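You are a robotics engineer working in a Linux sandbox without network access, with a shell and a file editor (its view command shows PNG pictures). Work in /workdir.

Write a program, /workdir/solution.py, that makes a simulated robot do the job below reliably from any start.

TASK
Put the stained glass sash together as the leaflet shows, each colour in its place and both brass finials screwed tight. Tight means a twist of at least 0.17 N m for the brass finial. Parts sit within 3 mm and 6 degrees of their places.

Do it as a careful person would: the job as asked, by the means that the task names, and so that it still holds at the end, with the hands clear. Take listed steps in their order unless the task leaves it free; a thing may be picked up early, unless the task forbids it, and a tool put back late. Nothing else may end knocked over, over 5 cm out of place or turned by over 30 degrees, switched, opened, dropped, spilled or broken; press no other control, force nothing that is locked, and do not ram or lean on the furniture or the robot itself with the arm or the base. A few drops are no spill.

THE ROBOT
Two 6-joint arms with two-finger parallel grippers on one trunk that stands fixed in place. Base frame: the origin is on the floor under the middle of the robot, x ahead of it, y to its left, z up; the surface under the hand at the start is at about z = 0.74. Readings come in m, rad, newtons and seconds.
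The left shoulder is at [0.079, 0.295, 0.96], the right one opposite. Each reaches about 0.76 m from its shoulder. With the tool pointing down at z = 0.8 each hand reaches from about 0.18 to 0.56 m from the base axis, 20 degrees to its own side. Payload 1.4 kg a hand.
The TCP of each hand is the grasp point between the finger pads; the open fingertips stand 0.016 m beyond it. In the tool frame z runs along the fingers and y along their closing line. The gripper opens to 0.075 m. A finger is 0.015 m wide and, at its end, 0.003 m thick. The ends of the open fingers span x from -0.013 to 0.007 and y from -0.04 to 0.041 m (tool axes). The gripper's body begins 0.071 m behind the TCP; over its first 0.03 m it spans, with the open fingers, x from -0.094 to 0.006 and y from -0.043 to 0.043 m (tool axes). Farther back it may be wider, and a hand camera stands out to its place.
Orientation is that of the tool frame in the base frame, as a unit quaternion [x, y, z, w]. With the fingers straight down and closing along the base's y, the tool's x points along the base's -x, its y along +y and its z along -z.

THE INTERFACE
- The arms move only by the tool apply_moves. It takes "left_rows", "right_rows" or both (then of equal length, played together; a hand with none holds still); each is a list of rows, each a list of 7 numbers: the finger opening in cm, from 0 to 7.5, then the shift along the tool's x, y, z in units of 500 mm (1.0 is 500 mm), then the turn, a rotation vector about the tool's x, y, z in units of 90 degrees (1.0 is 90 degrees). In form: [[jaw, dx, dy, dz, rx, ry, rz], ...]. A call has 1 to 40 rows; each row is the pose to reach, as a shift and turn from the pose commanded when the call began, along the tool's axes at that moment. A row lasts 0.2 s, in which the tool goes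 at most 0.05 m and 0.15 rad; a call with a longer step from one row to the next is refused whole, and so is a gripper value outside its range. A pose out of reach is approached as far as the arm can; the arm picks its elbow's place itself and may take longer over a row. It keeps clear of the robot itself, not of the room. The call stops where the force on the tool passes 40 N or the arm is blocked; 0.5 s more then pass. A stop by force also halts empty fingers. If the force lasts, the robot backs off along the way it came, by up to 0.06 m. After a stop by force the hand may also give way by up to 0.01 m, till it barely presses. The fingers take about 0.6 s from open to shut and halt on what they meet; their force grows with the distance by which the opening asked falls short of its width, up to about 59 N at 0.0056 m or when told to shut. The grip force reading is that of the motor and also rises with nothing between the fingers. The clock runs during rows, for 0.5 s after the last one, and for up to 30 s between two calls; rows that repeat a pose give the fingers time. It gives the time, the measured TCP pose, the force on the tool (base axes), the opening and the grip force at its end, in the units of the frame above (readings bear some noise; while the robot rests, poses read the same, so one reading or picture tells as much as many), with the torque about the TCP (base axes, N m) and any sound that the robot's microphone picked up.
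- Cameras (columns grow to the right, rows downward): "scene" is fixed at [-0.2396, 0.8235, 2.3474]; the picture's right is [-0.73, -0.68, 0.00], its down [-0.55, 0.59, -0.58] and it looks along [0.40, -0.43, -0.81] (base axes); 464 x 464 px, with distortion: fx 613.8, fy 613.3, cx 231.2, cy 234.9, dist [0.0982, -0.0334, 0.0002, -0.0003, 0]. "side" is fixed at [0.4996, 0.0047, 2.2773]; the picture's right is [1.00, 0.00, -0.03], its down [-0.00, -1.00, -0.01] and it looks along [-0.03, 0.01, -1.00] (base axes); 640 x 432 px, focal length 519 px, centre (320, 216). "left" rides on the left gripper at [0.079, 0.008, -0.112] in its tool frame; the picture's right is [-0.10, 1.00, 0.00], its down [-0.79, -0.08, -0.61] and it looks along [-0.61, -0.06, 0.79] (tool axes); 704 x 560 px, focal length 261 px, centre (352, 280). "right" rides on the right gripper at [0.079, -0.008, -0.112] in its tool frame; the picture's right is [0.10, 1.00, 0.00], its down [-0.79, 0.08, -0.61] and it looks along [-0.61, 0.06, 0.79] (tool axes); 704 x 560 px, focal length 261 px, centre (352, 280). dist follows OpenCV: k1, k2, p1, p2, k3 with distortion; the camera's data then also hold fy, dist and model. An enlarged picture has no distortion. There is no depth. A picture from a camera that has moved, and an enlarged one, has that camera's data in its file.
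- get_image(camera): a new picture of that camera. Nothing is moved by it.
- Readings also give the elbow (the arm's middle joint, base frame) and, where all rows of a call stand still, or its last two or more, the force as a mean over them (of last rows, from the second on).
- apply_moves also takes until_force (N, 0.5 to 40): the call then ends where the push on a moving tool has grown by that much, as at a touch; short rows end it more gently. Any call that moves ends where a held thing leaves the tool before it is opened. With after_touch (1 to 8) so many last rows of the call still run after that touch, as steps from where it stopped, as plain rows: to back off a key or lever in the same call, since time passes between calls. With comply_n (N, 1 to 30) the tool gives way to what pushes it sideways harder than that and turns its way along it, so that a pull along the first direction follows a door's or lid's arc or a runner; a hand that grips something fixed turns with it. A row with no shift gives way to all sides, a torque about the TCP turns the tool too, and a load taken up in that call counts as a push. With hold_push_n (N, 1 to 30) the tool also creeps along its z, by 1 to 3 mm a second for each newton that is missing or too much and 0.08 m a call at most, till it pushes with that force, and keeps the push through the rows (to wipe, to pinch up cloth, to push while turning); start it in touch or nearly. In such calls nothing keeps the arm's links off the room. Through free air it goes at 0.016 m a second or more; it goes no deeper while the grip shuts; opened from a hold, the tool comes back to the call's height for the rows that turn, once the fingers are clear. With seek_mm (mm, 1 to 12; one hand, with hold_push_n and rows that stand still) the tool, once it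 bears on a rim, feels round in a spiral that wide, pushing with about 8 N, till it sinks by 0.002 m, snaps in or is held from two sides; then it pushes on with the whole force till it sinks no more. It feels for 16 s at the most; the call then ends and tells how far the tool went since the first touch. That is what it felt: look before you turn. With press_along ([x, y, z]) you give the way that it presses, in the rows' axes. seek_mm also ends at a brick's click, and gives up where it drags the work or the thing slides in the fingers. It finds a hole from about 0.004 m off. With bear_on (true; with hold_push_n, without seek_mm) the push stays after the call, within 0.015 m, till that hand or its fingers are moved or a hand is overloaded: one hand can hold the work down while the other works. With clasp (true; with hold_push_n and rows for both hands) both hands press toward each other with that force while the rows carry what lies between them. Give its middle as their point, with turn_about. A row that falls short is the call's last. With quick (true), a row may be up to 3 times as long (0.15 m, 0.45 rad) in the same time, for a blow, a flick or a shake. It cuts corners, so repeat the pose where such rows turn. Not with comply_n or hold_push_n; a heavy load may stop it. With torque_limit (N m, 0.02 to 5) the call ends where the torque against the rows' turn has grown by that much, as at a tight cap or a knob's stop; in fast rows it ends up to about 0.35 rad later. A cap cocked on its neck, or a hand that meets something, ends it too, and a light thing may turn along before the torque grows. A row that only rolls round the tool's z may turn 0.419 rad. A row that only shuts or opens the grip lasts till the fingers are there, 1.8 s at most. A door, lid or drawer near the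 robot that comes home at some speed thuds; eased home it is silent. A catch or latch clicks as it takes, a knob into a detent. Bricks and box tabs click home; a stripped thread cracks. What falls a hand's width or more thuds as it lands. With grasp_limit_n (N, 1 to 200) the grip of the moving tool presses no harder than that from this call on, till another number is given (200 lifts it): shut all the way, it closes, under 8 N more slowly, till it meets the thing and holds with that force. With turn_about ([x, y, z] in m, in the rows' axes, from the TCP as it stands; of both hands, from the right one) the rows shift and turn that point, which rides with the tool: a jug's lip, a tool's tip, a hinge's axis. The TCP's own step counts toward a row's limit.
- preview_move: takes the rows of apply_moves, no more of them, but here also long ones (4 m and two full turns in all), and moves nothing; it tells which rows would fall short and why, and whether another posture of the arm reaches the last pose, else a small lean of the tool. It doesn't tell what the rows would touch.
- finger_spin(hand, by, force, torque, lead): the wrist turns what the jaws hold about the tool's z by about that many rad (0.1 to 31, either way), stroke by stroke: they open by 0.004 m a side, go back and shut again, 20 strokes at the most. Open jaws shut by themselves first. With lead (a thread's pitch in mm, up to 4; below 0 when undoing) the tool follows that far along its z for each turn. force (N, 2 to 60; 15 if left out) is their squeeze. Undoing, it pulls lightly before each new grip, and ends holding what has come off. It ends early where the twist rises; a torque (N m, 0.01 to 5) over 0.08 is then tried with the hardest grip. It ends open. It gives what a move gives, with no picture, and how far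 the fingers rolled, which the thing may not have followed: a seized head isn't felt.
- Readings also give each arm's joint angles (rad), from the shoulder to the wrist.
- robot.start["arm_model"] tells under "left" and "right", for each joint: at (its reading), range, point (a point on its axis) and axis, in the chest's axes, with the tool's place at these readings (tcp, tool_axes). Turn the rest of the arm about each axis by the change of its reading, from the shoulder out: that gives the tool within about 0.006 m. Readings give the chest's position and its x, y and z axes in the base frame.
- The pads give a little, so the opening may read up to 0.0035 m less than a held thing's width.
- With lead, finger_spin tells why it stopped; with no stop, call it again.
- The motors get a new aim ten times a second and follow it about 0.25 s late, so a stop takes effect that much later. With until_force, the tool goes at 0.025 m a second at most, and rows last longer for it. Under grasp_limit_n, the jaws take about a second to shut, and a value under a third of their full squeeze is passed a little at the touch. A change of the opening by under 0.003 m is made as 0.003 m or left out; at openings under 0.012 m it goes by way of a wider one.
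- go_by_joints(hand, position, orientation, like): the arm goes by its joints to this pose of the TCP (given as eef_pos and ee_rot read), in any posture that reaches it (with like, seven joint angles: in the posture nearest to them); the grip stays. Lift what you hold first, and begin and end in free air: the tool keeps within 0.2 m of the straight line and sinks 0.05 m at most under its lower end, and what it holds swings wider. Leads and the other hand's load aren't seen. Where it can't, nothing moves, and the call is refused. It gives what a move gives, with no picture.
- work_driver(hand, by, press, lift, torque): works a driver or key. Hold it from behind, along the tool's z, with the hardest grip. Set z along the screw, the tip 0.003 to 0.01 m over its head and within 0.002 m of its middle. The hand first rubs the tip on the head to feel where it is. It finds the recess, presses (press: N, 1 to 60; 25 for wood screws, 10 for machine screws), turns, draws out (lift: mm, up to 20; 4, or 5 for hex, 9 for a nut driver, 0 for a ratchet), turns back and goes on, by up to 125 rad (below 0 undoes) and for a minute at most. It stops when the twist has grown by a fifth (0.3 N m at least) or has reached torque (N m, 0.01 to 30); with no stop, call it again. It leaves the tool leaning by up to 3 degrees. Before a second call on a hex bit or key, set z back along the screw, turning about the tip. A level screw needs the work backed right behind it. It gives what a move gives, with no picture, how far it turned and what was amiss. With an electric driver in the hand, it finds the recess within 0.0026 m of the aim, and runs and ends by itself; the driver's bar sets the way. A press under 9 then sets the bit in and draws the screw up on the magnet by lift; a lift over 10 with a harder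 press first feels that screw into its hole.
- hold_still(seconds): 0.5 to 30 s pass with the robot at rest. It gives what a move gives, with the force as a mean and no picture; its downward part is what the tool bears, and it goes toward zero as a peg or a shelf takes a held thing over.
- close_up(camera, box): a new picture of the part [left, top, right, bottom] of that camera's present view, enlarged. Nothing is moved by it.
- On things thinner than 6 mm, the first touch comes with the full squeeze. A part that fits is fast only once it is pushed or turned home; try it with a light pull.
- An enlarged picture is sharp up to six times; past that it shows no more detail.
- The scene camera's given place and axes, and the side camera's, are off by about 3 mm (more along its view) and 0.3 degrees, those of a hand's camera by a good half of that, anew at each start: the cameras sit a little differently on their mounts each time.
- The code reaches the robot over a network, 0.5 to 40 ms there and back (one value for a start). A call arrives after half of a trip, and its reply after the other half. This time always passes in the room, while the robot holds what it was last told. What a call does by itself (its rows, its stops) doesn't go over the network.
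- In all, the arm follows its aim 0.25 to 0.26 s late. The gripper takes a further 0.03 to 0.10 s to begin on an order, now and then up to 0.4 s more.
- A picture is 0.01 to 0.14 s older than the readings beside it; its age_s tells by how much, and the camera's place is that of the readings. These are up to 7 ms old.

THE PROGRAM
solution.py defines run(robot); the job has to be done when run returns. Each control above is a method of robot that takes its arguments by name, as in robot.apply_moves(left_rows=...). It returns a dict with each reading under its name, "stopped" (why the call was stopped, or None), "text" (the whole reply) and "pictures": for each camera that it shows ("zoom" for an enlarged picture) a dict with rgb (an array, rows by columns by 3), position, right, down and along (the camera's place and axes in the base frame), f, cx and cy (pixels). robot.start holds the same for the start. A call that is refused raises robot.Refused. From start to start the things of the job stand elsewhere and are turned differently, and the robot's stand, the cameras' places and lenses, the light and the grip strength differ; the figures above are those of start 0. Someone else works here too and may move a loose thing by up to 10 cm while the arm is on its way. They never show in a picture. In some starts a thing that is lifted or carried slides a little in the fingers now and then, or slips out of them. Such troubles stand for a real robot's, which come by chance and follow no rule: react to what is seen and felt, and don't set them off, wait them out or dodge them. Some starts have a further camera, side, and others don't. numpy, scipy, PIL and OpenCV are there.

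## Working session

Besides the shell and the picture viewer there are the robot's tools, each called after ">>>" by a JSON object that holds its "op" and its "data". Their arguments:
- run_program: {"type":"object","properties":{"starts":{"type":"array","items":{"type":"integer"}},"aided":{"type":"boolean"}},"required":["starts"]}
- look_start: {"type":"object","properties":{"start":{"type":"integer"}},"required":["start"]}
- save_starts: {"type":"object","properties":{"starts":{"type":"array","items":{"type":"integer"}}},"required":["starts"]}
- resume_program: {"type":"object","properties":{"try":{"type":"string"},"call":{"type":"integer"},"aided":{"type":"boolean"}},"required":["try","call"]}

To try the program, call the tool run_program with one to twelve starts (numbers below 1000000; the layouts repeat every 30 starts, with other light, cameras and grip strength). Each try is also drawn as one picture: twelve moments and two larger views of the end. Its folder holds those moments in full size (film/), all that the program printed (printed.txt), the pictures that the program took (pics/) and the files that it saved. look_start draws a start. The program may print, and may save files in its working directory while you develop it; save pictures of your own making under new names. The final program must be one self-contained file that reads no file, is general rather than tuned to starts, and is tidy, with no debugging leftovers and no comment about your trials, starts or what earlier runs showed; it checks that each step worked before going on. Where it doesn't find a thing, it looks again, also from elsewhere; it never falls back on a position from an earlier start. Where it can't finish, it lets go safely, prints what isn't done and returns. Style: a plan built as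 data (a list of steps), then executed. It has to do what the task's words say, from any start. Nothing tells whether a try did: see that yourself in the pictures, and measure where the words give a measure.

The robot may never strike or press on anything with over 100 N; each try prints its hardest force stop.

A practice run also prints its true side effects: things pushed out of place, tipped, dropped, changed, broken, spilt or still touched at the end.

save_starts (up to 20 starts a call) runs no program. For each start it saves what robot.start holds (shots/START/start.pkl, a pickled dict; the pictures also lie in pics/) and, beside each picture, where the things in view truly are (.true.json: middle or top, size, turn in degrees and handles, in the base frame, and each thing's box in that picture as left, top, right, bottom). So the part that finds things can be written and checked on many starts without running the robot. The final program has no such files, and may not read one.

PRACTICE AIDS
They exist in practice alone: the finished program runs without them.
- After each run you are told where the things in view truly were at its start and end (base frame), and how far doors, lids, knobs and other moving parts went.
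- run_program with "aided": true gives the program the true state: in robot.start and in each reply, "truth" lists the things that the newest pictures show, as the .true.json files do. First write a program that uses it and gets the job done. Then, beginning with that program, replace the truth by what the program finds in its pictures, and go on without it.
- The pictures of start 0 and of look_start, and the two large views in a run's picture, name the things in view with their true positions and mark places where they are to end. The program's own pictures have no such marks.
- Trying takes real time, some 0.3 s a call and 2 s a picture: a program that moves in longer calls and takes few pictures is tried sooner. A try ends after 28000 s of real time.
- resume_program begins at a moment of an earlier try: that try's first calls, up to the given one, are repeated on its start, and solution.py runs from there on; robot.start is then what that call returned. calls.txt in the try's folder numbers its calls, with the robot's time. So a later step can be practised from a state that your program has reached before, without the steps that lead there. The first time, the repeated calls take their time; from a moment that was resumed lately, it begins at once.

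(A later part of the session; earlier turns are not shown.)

```bash
cd /workdir; cat src/d_arm.py src/e_scene.py
```

```text
# ---------------------------------------------------------------------------------------------------------------------
# An arm. Its true pose differs from the readings by joint offsets, sag and play, all of which the filter learns, and its
# joints trail their aim by their friction, which each move allows for.

FRICTION = np.array([3.5, 11, 8, 6.5, 7.5, 7]) / 1000
SMALLEST_STEP = np.array([0.4, 4, 3, 3, 4, 4]) / 1000
PLAY = np.array([2.4, 0, 0, 0, 1.3, 1]) / 1000
SAG = np.array([0, 1.5, 2, 10, 10, 10]) / 1000
ARM_DOUBT = np.r_[[0.03] * 6, SAG * 0.6, PLAY * 0.5, [8 * MM, 3 * MM, 3 * MM], doubt(3, 0.5)]
DRIFT_DOUBT = doubt(1.2, 0.3)
JOINT_MARGIN = np.array([0.05, 0.05, 0.32, 0.03, 0.3, 0.05])
STIFFNESS = np.array([80, 80, 80, 40, 12, 12])
OPEN = 0.075


class Stopped(Trouble):
    """A move ended before its time."""


def strides(hand, path):
    """The length of each step of a path of joint angles, with a turn of 3 rad counting as a metre."""
    tools = chain(hand, path)[:, 6]
    steps = inverse(tools[:-1]) @ tools[1:]
    turns = np.maximum(Rotation.from_matrix(steps[:, :3, :3]).magnitude(), np.abs(np.diff(path, axis=0)).max(axis=1))
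    return np.maximum(np.linalg.norm(steps[:, :3, 3], axis=1), turns / 3) + 1e-9


class Arm:
    def __init__(self, robot, filter_, hand):
        self.robot, self.filter, self.hand, self.other, self.remembered, self.burden = robot, filter_, hand, None, {}, []
        self.places, self.drift = filter_.extend(ARM_DOUBT), filter_.extend(DRIFT_DOUBT)
        self.q, self.slack = np.delete(robot.start[hand + "_joint angles"], 2), np.zeros(6)
        self.read(robot.start)
        self.aim, self.jaw, self.lags, self.astray = self.q, OPEN, np.array([-FRICTION, FRICTION]), True
        self.camera = Camera(filter_, hand, self, robot.start["pictures"][hand], doubt(1.3, 0.2))

    def __str__(self):
        return self.hand + " hand"

    def read(self, reply):
        """Takes the joint angles from a reply, refined by the tool's position, which is given more finely."""
        q = np.delete(reply[self.hand + "_joint angles"], 2)
        links = chain(self.hand, q)
        J = (adjoint(shift(-links[6, :3, 3])) @ joint_twists(self.hand, links))[:3]
        q += J.T @ np.linalg.solve(J @ J.T + 0.02 * np.eye(3), reply[self.hand + "_eef_pos"] - links[6, :3, 3])
        keep = np.exp(-np.linalg.norm(q - self.q) / 0.4)
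        self.filter.fade(self.drift, keep, (1 - keep ** 2) * np.diag(DRIFT_DOUBT ** 2))
        self.slack = np.clip(self.slack + (q - self.q) / np.maximum(PLAY, 1e-6), -1, 1)
        self.q, self.width, self.reply = q, reply[self.hand + "_grip_width"], reply

    def call(self, control, **arguments):
        """Calls a control of the robot and reads both arms, as the idle one creeps, too."""
        try:
            reply = getattr(self.robot, control)(**arguments)
        except self.robot.Refused as refusal:
            raise Trouble(f"a move of the {self} was refused: {refusal}") from refusal
        self.read(reply)
        self.other.read(reply)
        return reply

    def errors(self, q):
        """What has to be added to read joint angles, and the errors of the base's and of the tool's pose."""
        offset, sag, play, base, tool = np.split(self.filter.mean[self.places], [6, 12, 18, 21])
        joints = offset + (SAG + sag) * gravity_load(self.hand, chain(self.hand, q), ARM_MASSES + self.burden) - (PLAY + play) * self.slack
        return joints, shift(base), as_pose(tool + self.filter.mean[self.drift])

    def links(self, q):
        joints, base, tool = self.errors(q)
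        links = base @ chain(self.hand, q + joints)
        links[..., 6, :, :] = links[..., 6, :, :] @ tool
        return links

    def present(self):
        """The true poses of the links as the arm stands."""
        key = self.q.tobytes() + self.filter.mean[self.places.start:self.drift.stop].tobytes()
        if key not in self.remembered:
            self.remembered = {key: self.links(self.q)}
        return self.remembered[key]

    def pose(self):
        return self.present()[6]

    def jacobian(self):
        """It is taken at the read angles, so that a second look from the same place seems to tell nothing new."""
        links = chain(self.hand, self.q)
        tool, joints = adjoint(links[6]), joint_twists(self.hand, links)
        J = np.zeros((6, len(self.filter.mean)))
        load = gravity_load(self.hand, links, ARM_MASSES + self.burden)
        J[:, self.places] = np.hstack([joints, joints * load, -joints * self.slack, np.eye(6, 3), tool])
        J[:, self.drift] = tool
        return J

    def mistrust(self):
        """Allows that the arm's errors are somewhat other than learnt so far."""
        self.filter.fade(self.places, 1, np.diag(np.square(0.25 * ARM_DOUBT)))
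        self.filter.fade(self.drift, 1, np.diag(np.square(3 * DRIFT_DOUBT)))

    def solve(self, T, margin=1.0):
        """The read joint angles at which the tool truly is at T; NaN where the arm can't get there."""
        _, base, tool = self.errors(self.q)
        q = joints_for(self.hand, inverse(base) @ T @ inverse(tool))
        reached = ~np.isnan(q).any(axis=-1)
        q[reached] -= self.errors(q[reached])[0]
        inside = np.all((q > JOINT_LOW + margin * JOINT_MARGIN) & (q < JOINT_HIGH - margin * JOINT_MARGIN), axis=-1)
        return np.where(inside[..., None], q, np.nan)

    def balls(self, q=None, which=COARSE):
        """The balls that make up the arm as it stands, or in another posture."""
        hand, links = hand_balls(self.width)[which], self.present() if q is None else self.links(q)
        return np.vstack([np.column_stack([apply(links[6], hand[:, :3]), hand[:, 3]]), np.column_stack(arm_balls(links))])

    def send(self, aims, **options):
        """Moves the aim through these joint angles, a row for each."""
        starts = np.vstack([self.aim, aims[:-1]])
        counts = np.ceil(strides(self.hand, np.vstack([self.aim, aims])) / (0.14 if options.get("quick") else 0.047)).astype(int)
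        aims = np.vstack([np.linspace(start, aim, count + 1)[1:] for start, aim, count in zip(starts, aims, counts)])
        for part in np.array_split(aims, (len(aims) + 39) // 40):
            steps = inverse(chain(self.hand, self.aim)[6]) @ chain(self.hand, part)[:, 6]
            rows = [[100 * self.jaw, *(as_twist(step) / np.repeat([0.5, np.pi / 2], 3)).tolist()] for step in steps]
            self.call("apply_moves", **{self.hand + "_rows": rows}, **options)
            self.aim = part[-1]
            if self.reply["stopped"] or "out of reach" in self.reply["text"]:
                self.aim, self.astray = self.q, True
                raise Stopped(f"the {self} was stopped: {self.reply['stopped'] or 'out of reach'}")

    def resume(self):
        """After a stop the aim isn't known exactly; a move by the joints, in free air, sets it anew."""
        T = chain(self.hand, self.q)[6]
        aim = self.q
        with contextlib.suppress(Trouble):
            self.call("go_by_joints", hand=self.hand, position=T[:3, 3].tolist(), like=np.insert(self.q, 2, 0).tolist(),
                      orientation=Rotation.from_matrix(T[:3, :3]).as_quat().tolist())
            self.aim, self.astray = aim, False

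    def follow(self, path, pace, learn=True, **options):
        """Goes along a path of joint angles from where the arm is, by about pace a row at the most."""
        path = np.vstack([self.q, path])
        effort = np.r_[0, np.cumsum(strides(self.hand, path))]
        count = int(np.ceil(effort[-1] / pace)) + 2 * (effort[-1] > 2 * pace)
        speeds = np.minimum(1, np.minimum(np.arange(count) + 1, count - np.arange(count)) / 2.5)
        stations = np.column_stack([np.interp(np.cumsum(speeds) / speeds.sum() * effort[-1], effort, joint) for joint in path.T])
        droop = gravity_load(self.hand, chain(self.hand, stations), self.burden) / STIFFNESS
        start, lag, aims = self.q, self.aim - self.q + droop[0], stations - droop
        for aim, step in zip(aims, np.diff(stations, axis=0, prepend=[start])):
            lag = np.clip(lag + 8 * step, *self.lags)
            aim += lag
        self.send(np.clip(aims, JOINT_LOW + 0.005, JOINT_HIGH - 0.005), **options)
        if learn:
            way = stations[-1] - stations[max(0, count - 4)] if count > 3 else stations[-1] - start
            asked = np.array([way < -SMALLEST_STEP, way > SMALLEST_STEP])
            self.lags += asked * 0.4 * np.clip(self.aim - self.q + droop[-1] - self.lags, -FRICTION, FRICTION)
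            self.lags = self.lags.mean(axis=0) + np.outer([-1, 1], np.maximum(np.diff(self.lags, axis=0)[0] / 2, 0.5 * FRICTION))

    def trace(self, tools, pace, learn=True, **options):
        """Goes through poses of the tool."""
        path = self.solve(tools, margin=0.2)
        if np.isnan(path[-1]).any():
            raise Trouble(f"the {self} can't reach that far")
        self.follow(path[~np.isnan(path).any(axis=1)], pace, learn, **options)

    def glide(self, T, pace=0.012, learn=True):
        """Goes in a straight line."""
        self.trace(between(self.pose(), T, 12), pace, learn)

    def steer(self, T, point=(0, 0, 0), yaw_weight=0.04, pace=0.004, learn=True):
        """Takes a short step to T. Joints that would have too little to do stay; the others keep the point over its place."""
        here, there = apply(self.pose(), [point])[0], apply(T, [point])[0]
        weights = np.array([1, 1, 0.15, 0.04, 0.04, yaw_weight])
        error = weights * np.r_[there - here, as_twist(T @ inverse(self.pose()))[3:]]
        J = weights[:, None] * (adjoint(shift(-here)) @ joint_twists(self.hand, self.present()))
        free = np.ones(6, bool)
        for _ in range(3):
            step = np.linalg.solve((J * free).T @ (J * free) + 1e-5 * np.eye(6), (J * free).T @ error)
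            free &= (np.abs(step) > SMALLEST_STEP) & (self.q + step > JOINT_LOW + FRICTION) & (self.q + step < JOINT_HIGH - FRICTION)
        if free.any():
            self.follow([self.q + free * (step + PLAY * (np.sign(step) - self.slack))], pace, learn)

    def press(self, force, point):
        """Pushes with a force at a point of the tool, for a moment, and lets the tool go where it is pushed."""
        at = apply(self.pose(), [point])[0]
        torques = (adjoint(shift(-at)) @ joint_twists(self.hand, self.present()))[:3].T @ force
        rest = self.q - gravity_load(self.hand, self.present(), self.burden) / STIFFNESS + self.lags.mean(axis=0)
        self.send(rest + np.outer([0.5, 1, 1], torques / STIFFNESS))

    def miss(self, T, point=(0, 0, 0)):
        """The way that a point of the tool still has to go."""
        return apply(T, [point])[0] - apply(self.pose(), [point])[0]

    def grip(self, opening, force=200):
        self.jaw = min(opening, OPEN)
        self.send(self.aim[None], grasp_limit_n=force)


# ---------------------------------------------------------------------------------------------------------------------
# The scene: what stands where, what a ray meets, and how far a hand stays from it all.

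FAR, ARMS_APART = 0.03, 0.045
ROBOT_BODY = Solids([grid((-0.25, 0.187), (-0.415, 0.415), (0, 0.925)), grid((-0.2, 0.03), span(0.16), (0.9, 2)),
                     *[grid(span(0.12, 0.06), span(0.12, 0.3 * side), (0.9, 1.02)) for side in SIDE.values()]])


class NoWay(Trouble):
    """No free path was found."""


class Scene:
    def __init__(self, robot):
        self.filter, self.bodies, self.table = Filter(), [], None
        self.arms = [Arm(robot, self.filter, hand) for hand in SIDE]
        self.arms[0].other, self.arms[1].other = self.arms[::-1]

    def add(self, kind, carrier, local, sigma):
        self.bodies.append(Body(self.filter, kind, carrier, local, sigma))
        return self.bodies[-1]

    def save(self):
        return self.filter.mean.copy(), self.filter.covariance.copy(), [(body, body.carrier, body.local) for body in self.bodies]

    def restore(self, saved):
        self.filter.mean, self.filter.covariance, self.bodies = saved[0].copy(), saved[1].copy(), [body for body, _, _ in saved[2]]
        for body, carrier, local in saved[2]:
            body.carrier, body.local = carrier, local

    def all(self, kind):
        return [body for body in self.bodies if body.kind == kind]

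    def held(self, arm):
        return next((body for body in self.bodies if body.carrier is arm), None)

    def poses(self, without=()):
        """Where the bodies stand, leaving out some of them with all that they carry."""
        return {body: body.pose() for body in self.bodies if not any(body.rides_on(other) for other in without)}

    def inside_table(self, points):
        """How far within the table's rim points lie."""
        if self.table is None:
            return np.ones(points.shape[:-1])
        return -(points[..., :2] @ self.table[:, :2].T + self.table[:, 2]).max(axis=-1)

    def cast(self, camera, rays):
        """How far each ray from a camera gets, as a multiple of the ray, and the material that it meets."""
        origin = camera.pose()[:3, 3]
        nearest = (TABLE_Z - 2 * MM - origin[2]) / np.minimum(rays[:, 2], -1e-6)
        material = np.where(self.inside_table(origin + nearest[:, None] * rays) > 0, TABLE, UNKNOWN)
        if not len(rays):
            return nearest, material
        for body, T in self.poses().items():
            ball = np.r_[apply(T, [body.shape.centre])[0], body.shape.radius]
            near = np.flatnonzero((ball_hits(origin, rays, ball[None]) < nearest) | (np.linalg.norm(ball[:3] - origin) < ball[3]))
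            if len(near):
                t = body.shape.hits(apply(inverse(T), [origin])[0], rays[near] @ T[:3, :3])
                material[near[t < nearest[near]]] = body.shape.material
                nearest[near] = np.minimum(nearest[near], t)
        for arm in self.arms:
            balls = arm.balls(which=slice(None))
            balls[:, 3] += 1.5 * MM if arm.camera is camera else 3 * MM
            t = ball_hits(origin, rays, balls[np.linalg.norm(balls[:, :3] - origin, axis=1) > balls[:, 3] + 0.02])
            material[t < nearest] = UNKNOWN
            nearest = np.minimum(nearest, t)
        return nearest, material


def gaps(points, radii, standing):
    """For each set of balls (sets x balls x 3), the least gap to the standing bodies; FAR at the most."""
    least = np.full(len(points), FAR)
    radii = np.broadcast_to(radii, points.shape[:2])
    low = np.nonzero(points[..., 2] - radii < max([apply(T, b.shape.box)[:, 2].max() for b, T in standing.items()], default=0) + FAR)
    sets, points, radii = low[0], points[low], radii[low]
    for body, T in standing.items():
        box = apply(T, body.shape.box)
        near = np.flatnonzero(np.abs(points[:, 1] - box[:, 1].mean()) < np.ptp(box[:, 1]) / 2 + radii + FAR)
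        near = near[np.all(np.abs(points[near] - box.mean(axis=0)) < np.ptp(box, axis=0) / 2 + radii[near, None] + FAR, axis=1)]
        if len(near):
            np.minimum.at(least, sets[near], body.shape.rough.distance(apply(inverse(T), points[near])) - radii[near])
    return least


def hand_gaps(arm, q, opening, standing, table_allowance=0.0):
    """For each posture, the least gap between the arm and the bodies, the table or the robot's own body."""
    links = arm.links(q)
    centres, radii = arm_balls(links)
    points, radii = np.concatenate([apply(links[:, 6], hand_balls(opening)[..., :3]), centres], axis=1), np.r_[SHUT_HAND[:, 3], radii]
    own = ROBOT_BODY.distance(points[:, COARSE].reshape(-1, 3)).reshape(len(q), -1) - radii[COARSE]
    table = points[..., 2] - radii - TABLE_Z + table_allowance
    return np.min([gaps(points, radii, standing), own.min(axis=1), table.min(axis=1)], axis=0)


def arm_gaps(arm, q, balls, load=np.zeros((0, 3))):
    """For each posture, the least gap between the arm with its load and the balls of the other arm."""
    links, hand = arm.links(q), np.vstack([hand_balls(arm.width)[COARSE], np.pad(load[::6], ((0, 0), (0, 1)), constant_values=0.01)])
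    centres, radii = arm_balls(links)
    points, radii = np.concatenate([apply(links[:, 6], hand[:, :3]), centres], axis=1), np.r_[hand[:, 3], radii]
    nearest = (cdist(points.reshape(-1, 3), balls[:, :3]) - balls[:, 3]).min(axis=1)
    return (nearest.reshape(len(q), -1) - radii).min(axis=1)


def load_points(scene, body):
    """Points on a body and on all that it carries, in its own axes."""
    back = inverse(body.pose())
    return np.vstack([apply(back @ other.pose(), other.shape.skin) for other in scene.bodies if other.rides_on(body)])


def way_out(tools):
    """The direction in which a hand leaves a grasp: between straight up and straight back."""
    return unit(Z - tools[..., :3, 2])


def shortest_route(nodes, checked, is_open):
    """The shortest route from the first node to the second; a leg is checked only once a route takes it."""
    lengths = cdist(nodes, nodes) + 0.1
    for _ in range(80):
        for leg, free in checked.items():
            lengths[leg] = lengths[leg[::-1]] = lengths[leg] if free else 0
        before = dijkstra(lengths, indices=1, return_predecessors=True)[1]
        if before[0] < 0:
            break
        route = [0]
        while route[-1] != 1:
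            route.append(before[route[-1]])
        for leg in zip(route, route[1:]):
            if leg not in checked:
                checked[leg] = is_open(*nodes[list(leg)])
            if not checked[leg]:
                break
        else:
            return nodes[route]
    return None


def find_path(scene, arm, goal):
    """A path of joint angles to the goal that keeps a margin from everything, or as much of it as its ends do."""
    held, balls, random = scene.held(arm), arm.other.balls(), np.random.default_rng(0)
    standing = scene.poses([held] if held else [])
    load = apply(held.relative(), load_points(scene, held)) if held else np.zeros((0, 3))

    def room(q):
        least = np.minimum(hand_gaps(arm, q, arm.width, standing), arm_gaps(arm, q, balls, load) - ARMS_APART + 0.012)
        if held:
            points = apply(arm.links(q)[:, 6], load)
            own = ROBOT_BODY.distance(points.reshape(-1, 3)).reshape(len(q), -1).min(axis=1)
            least = np.min([least, gaps(points, 0, standing), own, points[..., 2].min(axis=1) - TABLE_Z], axis=0)
        return least

    def line(a, b):
        return np.linspace(a, b, int(np.abs(b - a) @ [30, 30, 25, 18, 18, 10]) + 2)[1:]

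    def is_free(q):
        needed = np.min([room_there + 0.06 * np.linalg.norm(q - end, axis=1) for end, room_there in ends], axis=0)
        return room(q) > np.minimum(margin, needed)

    def scatter(middles, spread):
        samples = middles + spread * random.normal(size=middles.shape) * [0.7, 0.7, 0.7, 0.7, 0.5, 0.7]
        return np.clip(samples, JOINT_LOW + JOINT_MARGIN, JOINT_HIGH - JOINT_MARGIN)

    def climb(q):
        for spread in np.linspace(0.04, 0.16, 9):
            near = scatter(np.tile(q, (30, 1)), spread)
            q = near[np.argmax(8 * room(near) + arm.links(near)[:, 6, 2, 3])]
            yield q

    nodes = np.array([arm.q, goal])
    ends, tools = list(zip(nodes, room(nodes) - 2 * MM)), arm.links(nodes)[:, 6]
    more = np.vstack([arm.solve(shift(length * way) @ tools) for length in (0.03, 0.06, 0.12) for way in (Z, way_out(tools))])
    for margin in (0.02, 0.012, 0.006):
        checked = {}
        for spread in (0.15, 0.3, 0.5):
            more = more[~np.isnan(more).any(axis=1)]
            nodes = np.vstack([nodes, more[is_free(more)] if len(more) else more])
            route = shortest_route(nodes, checked, lambda a, b: is_free(line(a, b)).all())
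            if route is not None:
                return np.vstack([line(a, b) for a, b in zip(route, route[1:])])
            middles = arm.q + random.uniform(size=(30, 1)) * (goal - arm.q) - spread * np.array([0, 1, 0.3, 0, 0, 0])
            more = np.vstack([*climb(arm.q), *climb(goal), scatter(middles, spread)])
        nodes = nodes[:2]
    raise NoWay(f"the {arm} finds no free way")
```

```bash
cd /workdir; cat src/f_search.py src/g_grasps.py src/h_hands.py
```

```text
# ---------------------------------------------------------------------------------------------------------------------
# Searching. Pixels are sorted by their hue, as log(red / green) and log(blue / green) less those of the table; a group of
# parts is then tried at many poses against the pixels that no known body explains.

HUES = np.array([[TABLE, 0, 0], [TABLE, 0.08, -0.07], [PAPER, 0.22, -0.14], [PAPER, 0.34, -0.27], [WOOD, 0.52, -0.46],
                 [WOOD, 0.66, -0.62], [BRASS, 0.18, -0.4], [BRASS, 0.22, -0.6], [BRASS, 0.38, -0.66], [BRASS, 0.5, -0.98],
                 [YELLOW, 0.53, -1.35], [RED, 1.35, -0.2], [GREEN, -0.6, -0.65], [BLUE, -0.15, 0.45]])
FINIAL_LYING = shift([-9 * MM, 0, 12.3 * MM]) @ turn(Y, np.pi / 2)
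RESTS = {"finial": [FINIAL_LYING, np.eye(4)],
         "cross bar": [np.eye(4), shift([0, 7 * MM, 10 * MM]) @ turn(X, np.pi / 2)],
         "head rail": [np.eye(4), shift([0, 10 * MM, 15 * MM]) @ turn(X, np.pi / 2)],
         "upright": [shift([-85 * MM, 0, 10 * MM]) @ turn(Y, np.pi / 2), shift([0, 85 * MM, 12 * MM]) @ turn(X, np.pi / 2)],
         **{colour + " pane": [shift([0, 32 * MM, 2 * MM]) @ turn(X, np.pi / 2)] for colour in GLASS}}
CONTENTS = {"rack": [("blue pane", shift([0, k * RACK_PITCH * MM, 6 * MM])) for k in (-1, 0, 1)],
            "block": [("upright", shift([0, s * 35 * MM, 6 * MM])) for s in (-1, 1)]}
SPOTS = grid(np.arange(0.1, 1.2, 0.01), np.arange(-1, 1, 0.01), [TABLE_Z]).reshape(110, 200, 3)


def rest_of(kind, T):
    """The way of lying or standing that is nearest to a pose."""
    rest = max(RESTS.get(kind, [np.eye(4)]), key=lambda rest: abs(rest[2, :3] @ T[2, :3]))
    return turn(X, np.pi * (rest[2, :3] @ T[2, :3] < 0)) @ rest


def at_rest(kind, T):
    """The pose in which a body comes to rest on the table when it is let go at T."""
    rest = rest_of(kind, T)
    T = T @ inverse(rest)
    yaw = np.arctan2(T[1, 0] - T[0, 1], T[0, 0] + T[1, 1])
    T = shift([*T[:2, 3], 0]) @ turn(Z, yaw % np.pi if kind == "frame" else yaw) @ rest
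    return shift((TABLE_Z - apply(T, SHAPES[kind].box)[:, 2].min()) * Z) @ T


def log_colours(view):
    logs = np.log(cv2.blur(view.rgb, (3, 3)) + np.float32(8))
    return logs - logs[..., [1]] * [1, 0, 1]


def at_points(view, image, points, outside):
    """What an image of a view holds at points of the room."""
    pixels, depths = view.project(points)
    column, row = np.moveaxis(np.clip(np.rint(pixels), 0, view.size - 1).astype(int), -1, 0)
    return np.where(view.shows(pixels, depths), image[row, column], outside)


def table_colour(view):
    points = grid(np.arange(0.3, 0.6, 0.01), np.arange(-0.5, 0.5, 0.01), [TABLE_Z])
    colours = np.column_stack([at_points(view, channel, points, np.nan) for channel in np.moveaxis(log_colours(view), -1, 0)])
    colours = colours[~np.isnan(colours[:, 0])]
    return np.median(colours[np.argsort(colours[:, 0] - colours[:, 2])[:len(colours) // 2]], axis=0)


def materials_in(view):
    """The material of each pixel. What is grey and dark may be the robot, and so may hide anything."""
    colours = log_colours(view) - view.camera.table_colour
    labels = HUES[cdist(colours[..., ::2].reshape(-1, 2), HUES[:, 1:]).argmin(axis=1), 0].astype(np.uint8).reshape(colours.shape[:2])
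    return np.where((labels == PAPER) & (colours[..., 1] < 0.15), np.uint8(UNKNOWN), labels)


def silhouette(view, parts):
    """The pixels that some solids, each with its pose, cover."""
    covered = np.zeros(view.size[::-1], np.uint8)
    for solids, T in parts:
        for hull in solids.hulls:
            pixels, depths = view.project(apply(T, hull.points))
            if depths.min() > 0.03:
                cv2.fillConvexPoly(covered, cv2.convexHull(np.rint(pixels).astype(np.int32)), 1)
    return covered


def unexplained(view, labels, scene):
    """The materials of the pixels, with those of the known parts blanked out."""
    covered = silhouette(view, [(body.shape.rough, T) for body, T in scene.poses(scene.all("leaflet")).items()])
    size = 2 * int(view.f / 130) + 1
    return np.where((cv2.dilate(covered, np.ones((size, size))) > 0) & (labels != TABLE), np.uint8(UNKNOWN), labels)


def largest_patch(marks):
    """The spots of SPOTS that make up the largest solid patch of the marked ones."""
    _, pieces, sizes, _ = cv2.connectedComponentsWithStats(cv2.morphologyEx(np.uint8(marks), cv2.MORPH_OPEN, np.ones((4, 4))))
    return SPOTS[pieces == 1 + np.argmax([*sizes[1:, -1], 0])]


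class Template:
    """Points in a body at rest and in those it carries, which should show their materials, and points round it, which shouldn't."""

    def __init__(self, group, rest):
        self.group, self.rest, self.material = group, rest, group[0].shape.material
        parts = [(body.shape, rest @ inverse(group[0].pose()) @ body.pose()) for body in group]
        self.inner = [(shape.material, apply(T, shape.inner)) for shape, T in parts]
        self.corners = np.vstack([apply(T, shape.box) for shape, T in parts])
        foot = bounding_box(self.corners[:8])[[0, 2, 6, 4]] * [1, 1, 0]
        self.radius = np.linalg.norm(np.ptp(foot, axis=0)) / 2
        foot += np.sign(foot - foot.mean(axis=0)) * 0.014
        self.ring = np.vstack([along(a, b, self.radius / 3) for a, b in zip(foot, np.roll(foot, 1, axis=0))])

    def scores(self, view, maps, spots, yaws):
        """How well the pixels bear out each pose, by spot and yaw; 1 at best."""
        def mean(material, points):
            turned = apply(turn(Z, yaws), points)
            return np.vstack([at_points(view, maps[material], some[:, None, None] + turned, 0).mean(axis=-1)
                              for some in np.array_split(spots, 1 + len(spots) * turned.size // 1000000)])

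        inside = np.mean([mean(material, points) for material, points in self.inner], axis=0)
        return (inside - 0.7 * mean(PAPER, self.ring)) * np.minimum(1, mean(TABLE, self.ring) / 0.4)

    def search(self, scene, view, labels):
        """The best few poses on the table, each with its score."""
        labels = unexplained(view, labels, scene)
        maps = {TABLE: labels == TABLE, PAPER: np.isin(labels, (self.material, PAPER))}
        for material, _ in self.inner:
            matching = np.isin(labels, list(GLASS.values()) if material in GLASS.values() else material)
            maps[material] = cv2.GaussianBlur(np.where(matching, 1, -1.0 * np.isin(labels, (TABLE, PAPER))), (0, 0), 1)
        step, size = max(self.radius / 14, 4 * MM), int(view.f * self.radius) | 1
        spots, yaws = grid(np.arange(0.15, 0.95, step), np.arange(-0.8, 0.8, step), [TABLE_Z]), np.arange(0, 2 * np.pi, step / self.radius)
        near = np.min([cv2.dilate(np.uint8(maps[material] > 0.3), np.ones((size, size))) for material in (self.material, TABLE)], axis=0)
        spots = spots[(at_points(view, near, spots + 0.01 * Z, 0) > 0) & (scene.inside_table(spots) > self.radius ** 2 * 2)]
        scores = self.scores(view, maps, spots, yaws) if len(spots) else np.zeros(1)
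        found = []
        while len(found) < 4 and scores.max() > 0.1:
            k, j = np.unravel_index(scores.argmax(), scores.shape)
            fine_spots, fine_yaws = spots[k] + step / 3 * grid(range(-3, 4), range(-3, 4), [0]), yaws[j] + np.linspace(-1, 1, 7) * step / self.radius
            fine = self.scores(view, maps, fine_spots, fine_yaws)
            best = np.unravel_index(fine.argmax(), fine.shape)
            found.append((fine[best], shift(fine_spots[best[0]]) @ turn(Z, fine_yaws[best[1]])))
            scores[np.linalg.norm(spots - spots[k], axis=1) < max(0.025, self.radius / 4)] = 0
        return found

    def refined(self, scene, view, labels, T):
        """For a small part in a close view, the pose near T whose silhouette covers most of what isn't table."""
        labels = unexplained(view, labels, scene)
        evidence = np.select([labels == self.material, labels == TABLE], [1, -1], 0.1).astype(np.float32)
        shape, best = self.group[0].shape, (0, T)
        for P in T @ turn(Z, np.arange(0, 360, 10) * DEG):
            drawn = silhouette(view, [(shape, P @ self.rest)])
            x, y, w, h = cv2.boundingRect(drawn)
            if drawn.any():
                _, score, _, (left, top) = cv2.minMaxLoc(cv2.matchTemplate(evidence, np.float32(drawn[y:y + h, x:x + w]), cv2.TM_CCORR))
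                rays = view.rays(view.project(P[None, :3, 3])[0] + [[0, 0], [left - x, top - y]])
                way = np.diff(rays / rays[:, 2:] * (TABLE_Z - view.camera.pose()[2, 3]), axis=0)[0]
                if score > best[0] and np.linalg.norm(way) < 0.03:
                    best = score, shift(way) @ P
        return best[1]


def glass_of(view, labels, T):
    """The kind of the pane that stands at T."""
    seen = at_points(view, labels, apply(T, grid(np.linspace(-0.03, 0.03, 15), [0], np.linspace(0.04, 0.06, 6))), UNKNOWN)
    return max(GLASS, key=lambda colour: np.sum(seen == GLASS[colour])) + " pane"


# ---------------------------------------------------------------------------------------------------------------------
# Grasps: poses of the tool in a part's axes. A rough grasp isn't square to the part; it serves only to fetch it nearer.

Grasps = namedtuple("Grasps", "poses points widths openings costs rough")
FINGERTIP, PADS = np.array([1.5, 0, 16]) * MM, np.zeros(3)
MASSES = {"frame": 0.38, "rail": 0.11, "upright": 0.04, "finial": 0.07, "bar": 0.01, "pane": 0.05, "block": 0.11}


def grasp_family(width, points, tilts, yaws=(0, 180), leans=(0,), best_tilt=0, by=FINGERTIP, cost=0.0, rough_opening=None,
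                 axes=np.eye(4)):
    """Grasps that bring the tool's point 'by' to one of the points (mm); a tilt turns the fingers away from the camera."""
    angles = grid(yaws, tilts, leans)
    point, (yaw, tilt, lean) = np.repeat(points, len(angles), axis=0), np.tile(angles.T, len(points))
    poses = shift(point * MM) @ turn(Z, yaw * DEG) @ turn(X, lean * DEG) @ turn(Y, np.pi - tilt * DEG) @ shift(-by)
    each = np.ones(len(poses))
    return Grasps(inverse(axes) @ poses, apply(inverse(axes), point * MM), width * MM * each, min((rough_opening or width + 16) * MM, OPEN) * each,
                  cost + ((tilt - best_tilt) / 45) ** 2 + (lean / 12) ** 2, each * bool(rough_opening) > 0)


def joined(*families):
    return Grasps(*map(np.concatenate, zip(*families)))


def chosen(grasps, which):
    return Grasps(*(field[which] for field in grasps))


def askew(angle):
    return angle, -angle, 180 + angle, 180 - angle


def make_grasps():
    stiles, shaft, tilts = grid((-134.5, 134.5), [0], (70, 105, 140)), grid([0], [0], (75, 95, 115, 135)), np.arange(-30, 51, 5)
    slots, lying = (-RACK_PITCH, 0, RACK_PITCH), dict(by=FINGERTIP / 2, axes=FINIAL_LYING)
    upright, lying_upright = (joined(grasp_family(24, shaft, angles, best_tilt=best, by=by),
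                                     grasp_family(20, shaft, angles, (90, 270), best_tilt=best, by=by, cost=0.1))
                              for angles, best, by in ((np.arange(-55, 56, 10), 25, PADS), (np.arange(60, 131, 10), 80, 0.75 * FINGERTIP)))
    by_the_ends = [grasp_family(65.7, grid([0], (-8, -9.5), [7]), (-50, 36, 44, 50, 56, 68), (90, 270), cost=5, rough_opening=75,
                                axes=turn(Z, yaw)) for yaw in (0, np.pi)]
    pane = grasp_family(4, grid(np.arange(-24, 25, 3), [0], [54]), np.arange(-15, 41, 5), best_tilt=10)
    by_the_edges = [grasp_family(64, grid((-28, 0, 28), [0], [0.8 + 6.5 * abs(np.sin(tilt * DEG))]), [tilt], axes=RESTS["red pane"][0])
                    for tilt in tilts]
    return {
        "upright": upright, "lying upright": lying_upright,
        "cross bar": joined(grasp_family(20, grid(np.arange(-18, 19, 6), [0], [7.5]), tilts, best_tilt=10),
                            grasp_family(20, [[0, 0, 7.5]], tilts[2::2], leans=(-17, -9, 9, 17), cost=1, rough_opening=33),
                            grasp_family(20, [[0, 0, 7.5]], tilts[6::2], askew(20), (-9, 0, 9), cost=2, rough_opening=46),
                            grasp_family(20, [[0, 0, 7]], tilts[6::2], askew(40), cost=4, rough_opening=66),
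                            grasp_family(20, grid((-26, 26), [0], [7.5]), tilts[-4:], cost=2, rough_opening=36),
                            grasp_family(14, [[0, 0, 8]], tilts, rough_opening=30, axes=RESTS["cross bar"][1]), *by_the_ends),
        "block": grasp_family(60, grid([0], (-30, 0, 30), [10]), np.arange(-20, 41, 10), (90, 270)),
        "head rail": grasp_family(30, grid(np.arange(-90, 91, 15), [0], [6]), np.arange(-20, 41, 10)),
        "finial": joined(grasp_family(24, [[0, 0, 4]], [0], np.arange(0, 360, 30)),
                         grasp_family(24, [[0, 0, 9]], (-20, 20, 30, 40), np.arange(0, 360, 30), by=FINGERTIP / 2),
                         grasp_family(24, [[-1.5, 0, 15]], tilts, **lying),
                         grasp_family(24, [[-1.5, 0, 15]], tilts, askew(15), cost=1, rough_opening=44, **lying),
                         grasp_family(24, [[-1.5, 0, 15]], tilts, askew(30), cost=2, rough_opening=46, **lying),
                         grasp_family(32, [[7, 0, 15]], tilts, (90, 270) + askew(75), cost=3, rough_opening=52, **lying)),
        "frame": joined(grasp_family(40, grid(np.arange(-30, 31, 15), [0], [13]), np.arange(-10, 31, 10)),
                        grasp_family(27, stiles, np.arange(-10, 71, 10), (90, 270), best_tilt=30, by=PADS, cost=0.5),
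                        grasp_family(24, stiles, np.arange(0, 71, 10), best_tilt=30, by=PADS, cost=3)),
        "rack": grasp_family(19.8, grid((-20, 0, 20), slots, [11]), np.arange(-20, 31, 10), leans=(-8, -4, 0, 4, 8)),
        "hooked pane": grasp_family(16, grid([0], slots, [56]), (0, 10), leans=(-30, -22, -14, 14, 22, 30), rough_opening=34),
        **{name + " pane": pane for name in GLASS}, **{f"lying {name} pane": joined(*by_the_edges) for name in GLASS}}


GRASPS = make_grasps()
FINIAL_GRASP = GRASPS["finial"].poses[0]


def posture_costs(q):
    """Grows near the ends of the joints; infinite for postures out of reach."""
    tight = np.maximum(0, [0.75 - q[..., 2], 4 * (q[..., 3] - 1.42), np.abs(q[..., 5]) - 1.75])
    return np.nan_to_num(2 * tight.sum(axis=0), nan=np.inf, posinf=np.inf)


def reach_costs(arm, T, grasps, standing, lift, costs, enough):
    """Adds to each grasp's cost that of taking or leaving a body at T, and of lifting it from there. The cheapest grasps are
    checked till enough of them are found free; the cost of all others is infinite."""
    tools, checked = T @ grasps.poses, np.full(len(costs), np.inf)
    able = np.flatnonzero(np.isfinite(costs) & (tools[:, 2, 2] < -0.3))
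    out = way_out(tools[able])
    q = arm.solve(shift(np.array([0 * out, 0.02 * out, 0.045 * out, 0 * out + lift * Z])) @ tools[able])
    costs = costs[able] + posture_costs(q).max(axis=0)
    order = np.argsort(costs)[:np.isfinite(costs).sum()]
    for k in np.split(order, range(enough, len(order), 30)):
        for postures in (q[:1], q[1:]):
            if len(k):
                openings = np.tile(grasps.openings[able[k]], len(postures))
                gap = hand_gaps(arm, postures[:, k].reshape(-1, 6), openings, standing, 2 * MM).reshape(-1, len(k)).min(axis=0)
                costs[k] += 150 * np.maximum(0, 6 * MM - gap)
                k = k[gap > 2.5 * MM]
        checked[able[k]] = costs[k]
        if np.isfinite(checked).sum() >= enough:
            break
    return checked


# ---------------------------------------------------------------------------------------------------------------------
# Looking and moving about.

REST = np.array([-0.6, -0.1, 1.3, 1.45, np.pi / 2, 0])
TRAVEL_PACE = 0.042


class Lost(Trouble):
    def __init__(self, body):
        super().__init__(f"the {body} isn't where it was")
        self.body = body


def corners(*bodies):
    return np.vstack([apply(body.pose(), body.shape.box) for body in bodies])


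def unsettle(body, mm):
    """Allows that a body has shifted by about so many mm: between the fingers, with its holder, or on the table."""
    if isinstance(body.carrier, Arm):
        body.loosen(doubt([mm, 0.1 * mm, mm], [0.2 * mm, 1.2 * mm, 0.2 * mm]), inverse(body.relative()))
    elif body.carrier:
        body.loosen(doubt([0.3, 0.2, 0.1], 0.2) * max(1, mm))
        unsettle(body.carrier, mm)
    else:
        body.loosen(table_doubt(body.pose(), mm, min(mm * 0.05 / body.shape.radius, 30)))


class Hands:
    def __init__(self, robot):
        self.robot, self.scene = robot, Scene(robot)
        self.arms = self.scene.arms

    def picture(self, camera, points=None, border=0.02):
        """A view from a camera, enlarged to the points and a border round them."""
        whole = camera.whole
        corner, size = np.zeros(2), whole.size
        if points is not None:
            pixels, depths = whole.project(points)
            reach = border * whole.f / max(depths.min(), 0.05)
            low, high = np.clip([pixels.min(axis=0) - reach, pixels.max(axis=0) + reach], 0, whole.size)
            size = whole.size * np.clip(np.max((high - low) / whole.size), 1 / 6, 1)
            corner = np.clip((low + high - size) / 2, 0, whole.size - size)
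        if size[0] > 0.8 * whole.size[0] and camera.carrier:
            reply, name = self.robot.get_image(camera=camera.kind), camera.kind
        else:
            reply, name = self.robot.close_up(camera=camera.kind, box=np.r_[corner, corner + size].astype(int).tolist()), "zoom"
        return View(reply["pictures"][name], camera)

    def locate(self, bodies, arms, spots=None, leeway=0.7, needed=1.0):
        """Looks at bodies, or at spots of them, and corrects the model. They are expected to have shifted by a leeway (mm);
        failing that, farther, or the cameras aren't quite where they seem, or what is held has slid down in the fingers.
        The first body has to be seen; the others may lie out of sight."""
        scene, first = self.scene, bodies[0]
        views = [self.picture(arm.camera, spot) for arm in arms for spot in spots or [corners(*bodies)]]
        slips = np.arange(6 * MM, min(0.045, 0.6 * first.shape.radius), 6 * MM) if isinstance(first.carrier, Arm) else []
        before, tried = scene.save(), []
        for mm, astray, slip in [(leeway, [], 0), (4, [], 0), (leeway, arms, 0), (11, [], 0), *[(4, [], slip) for slip in slips]]:
            if slip:
                first.local = shift(slip * unit(first.carrier.pose()[2, :3] * [-1, 0, -1])) @ first.local
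            for body in bodies:
                unsettle(body, mm)
            for arm in astray:
                arm.mistrust()
            supports = fit(scene, views, scene.bodies)
            shares = [certainty(supports, body) if body in supports or body is first else 2.1 for body in bodies]
            merit = np.mean(shares) + 2 * np.mean(list(supports.values()) or [0]) - 0.1 * min(len(tried), 3) - 0.2 * bool(astray)
            tried.append((merit - 9 * (min(shares) < needed), shares, scene.save()))
            scene.restore(before)
            if min(shares) > 2 and np.median(list(supports.values())) > SEEN_WELL:
                break
        _, shares, after = max(tried, key=lambda result: result[0])
        if min(shares) < needed:
            raise Lost(bodies[np.argmin(shares)])
        scene.restore(after)

    def travel(self, arm, goal, alone=False):
        """Goes to a posture through free air; the other arm makes way if it has to."""
        other = arm.other
        if np.isnan(goal).any():
            raise Trouble(f"the {arm} can't reach that far")
        if np.abs(goal - arm.q).max() < 0.02:
            return
        if arm.astray:
            arm.resume()
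        way = np.linspace(arm.q, goal, 8)[1:]
        if not alone and arm_gaps(arm, way, other.balls()).min() < ARMS_APART + 0.045 and not self.scene.held(other):
            try:
                self.travel(other, REST, alone=True)
            except NoWay:
                self.travel(arm, REST, alone=True)
                self.travel(other, REST, alone=True)
        arm.follow(find_path(self.scene, arm, goal), TRAVEL_PACE)

    def withdraw(self, arm, way):
        """Backs an open hand off in a straight line till nothing is between its fingers."""
        tools = shift(np.arange(0.02, 0.15, 0.01)[:, None] * way) @ arm.pose()
        q = arm.solve(tools, margin=0.4)
        reached = ~np.isnan(q).any(axis=1)
        if reached.any():
            clear = hand_gaps(arm, q[reached], 0, self.scene.poses()) > 0.015
            arm.glide(tools[reached][clear.argmax() if clear.any() else -1])

    def watch(self, arm, points, busy=(), along=None, distances=(0.25, 0.3, 0.35, 0.42)):
        """Brings a hand's camera to where it sees the points, best along a line, clear of the other arm's busy postures."""
        scene, other, target = self.scene, arm.other, points.mean(axis=0)
        heading, dip, distance, roll, aside = grid(np.arange(0, 360, 15) * DEG, np.array([15, 30, 45, 60, 80]) * DEG, distances,
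                                                   (-0.9, -0.45, 0, 0.45, 0.9), (0, 15 * DEG)).T
        eyes = shift(target) @ turn(Z, heading) @ turn(Y, np.pi / 2 + dip) @ shift(-distance[:, None] * Z)
        q = arm.solve(eyes @ turn(Z, roll) @ turn(Y, aside) @ shift(-arm.camera.local[:3, 3]), margin=1.5)
        q = np.vstack([q[~np.isnan(q).any(axis=1)], arm.q])
        cameras = arm.links(q)[:, 6] @ arm.camera.local
        sights = apply(inverse(cameras), [target])[:, 0]
        costs = 3 * np.linalg.norm(sights, axis=1) + 0.15 * np.linalg.norm(q - arm.q, axis=1) + 0.2 * np.any(q != arm.q, axis=1)
        costs[(unit(sights) @ unit(np.array([0, -0.45, 1])) < 0.93) | (sights[:, 2] < 0.8 * min(distances) - 0.03)] = np.inf
        if along is not None:
            costs += 2 * (1 - (unit(target - cameras[:, :3, 3]) @ along) ** 2)
        hiding, standing, barred = other.balls(), scene.poses(), 0
        balls = np.vstack([hiding, *[other.balls(posture) for posture in busy if not np.isnan(posture).any()]])
        for k in np.argsort(costs)[:np.isfinite(costs).sum()]:
            eye = cameras[k, :3, 3]
            if (np.mean(ball_hits(eye, points - eye, hiding) > 1) > 0.7 and arm_gaps(arm, q[k][None], balls)[0] > ARMS_APART + 0.005
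                    and hand_gaps(arm, q[k][None], arm.width, standing)[0] > 0.02):
                with contextlib.suppress(NoWay):
                    self.travel(arm, q[k], alone=True)
                    return [arm]
                barred += 1
                if barred > 2:
                    break
        return []
```

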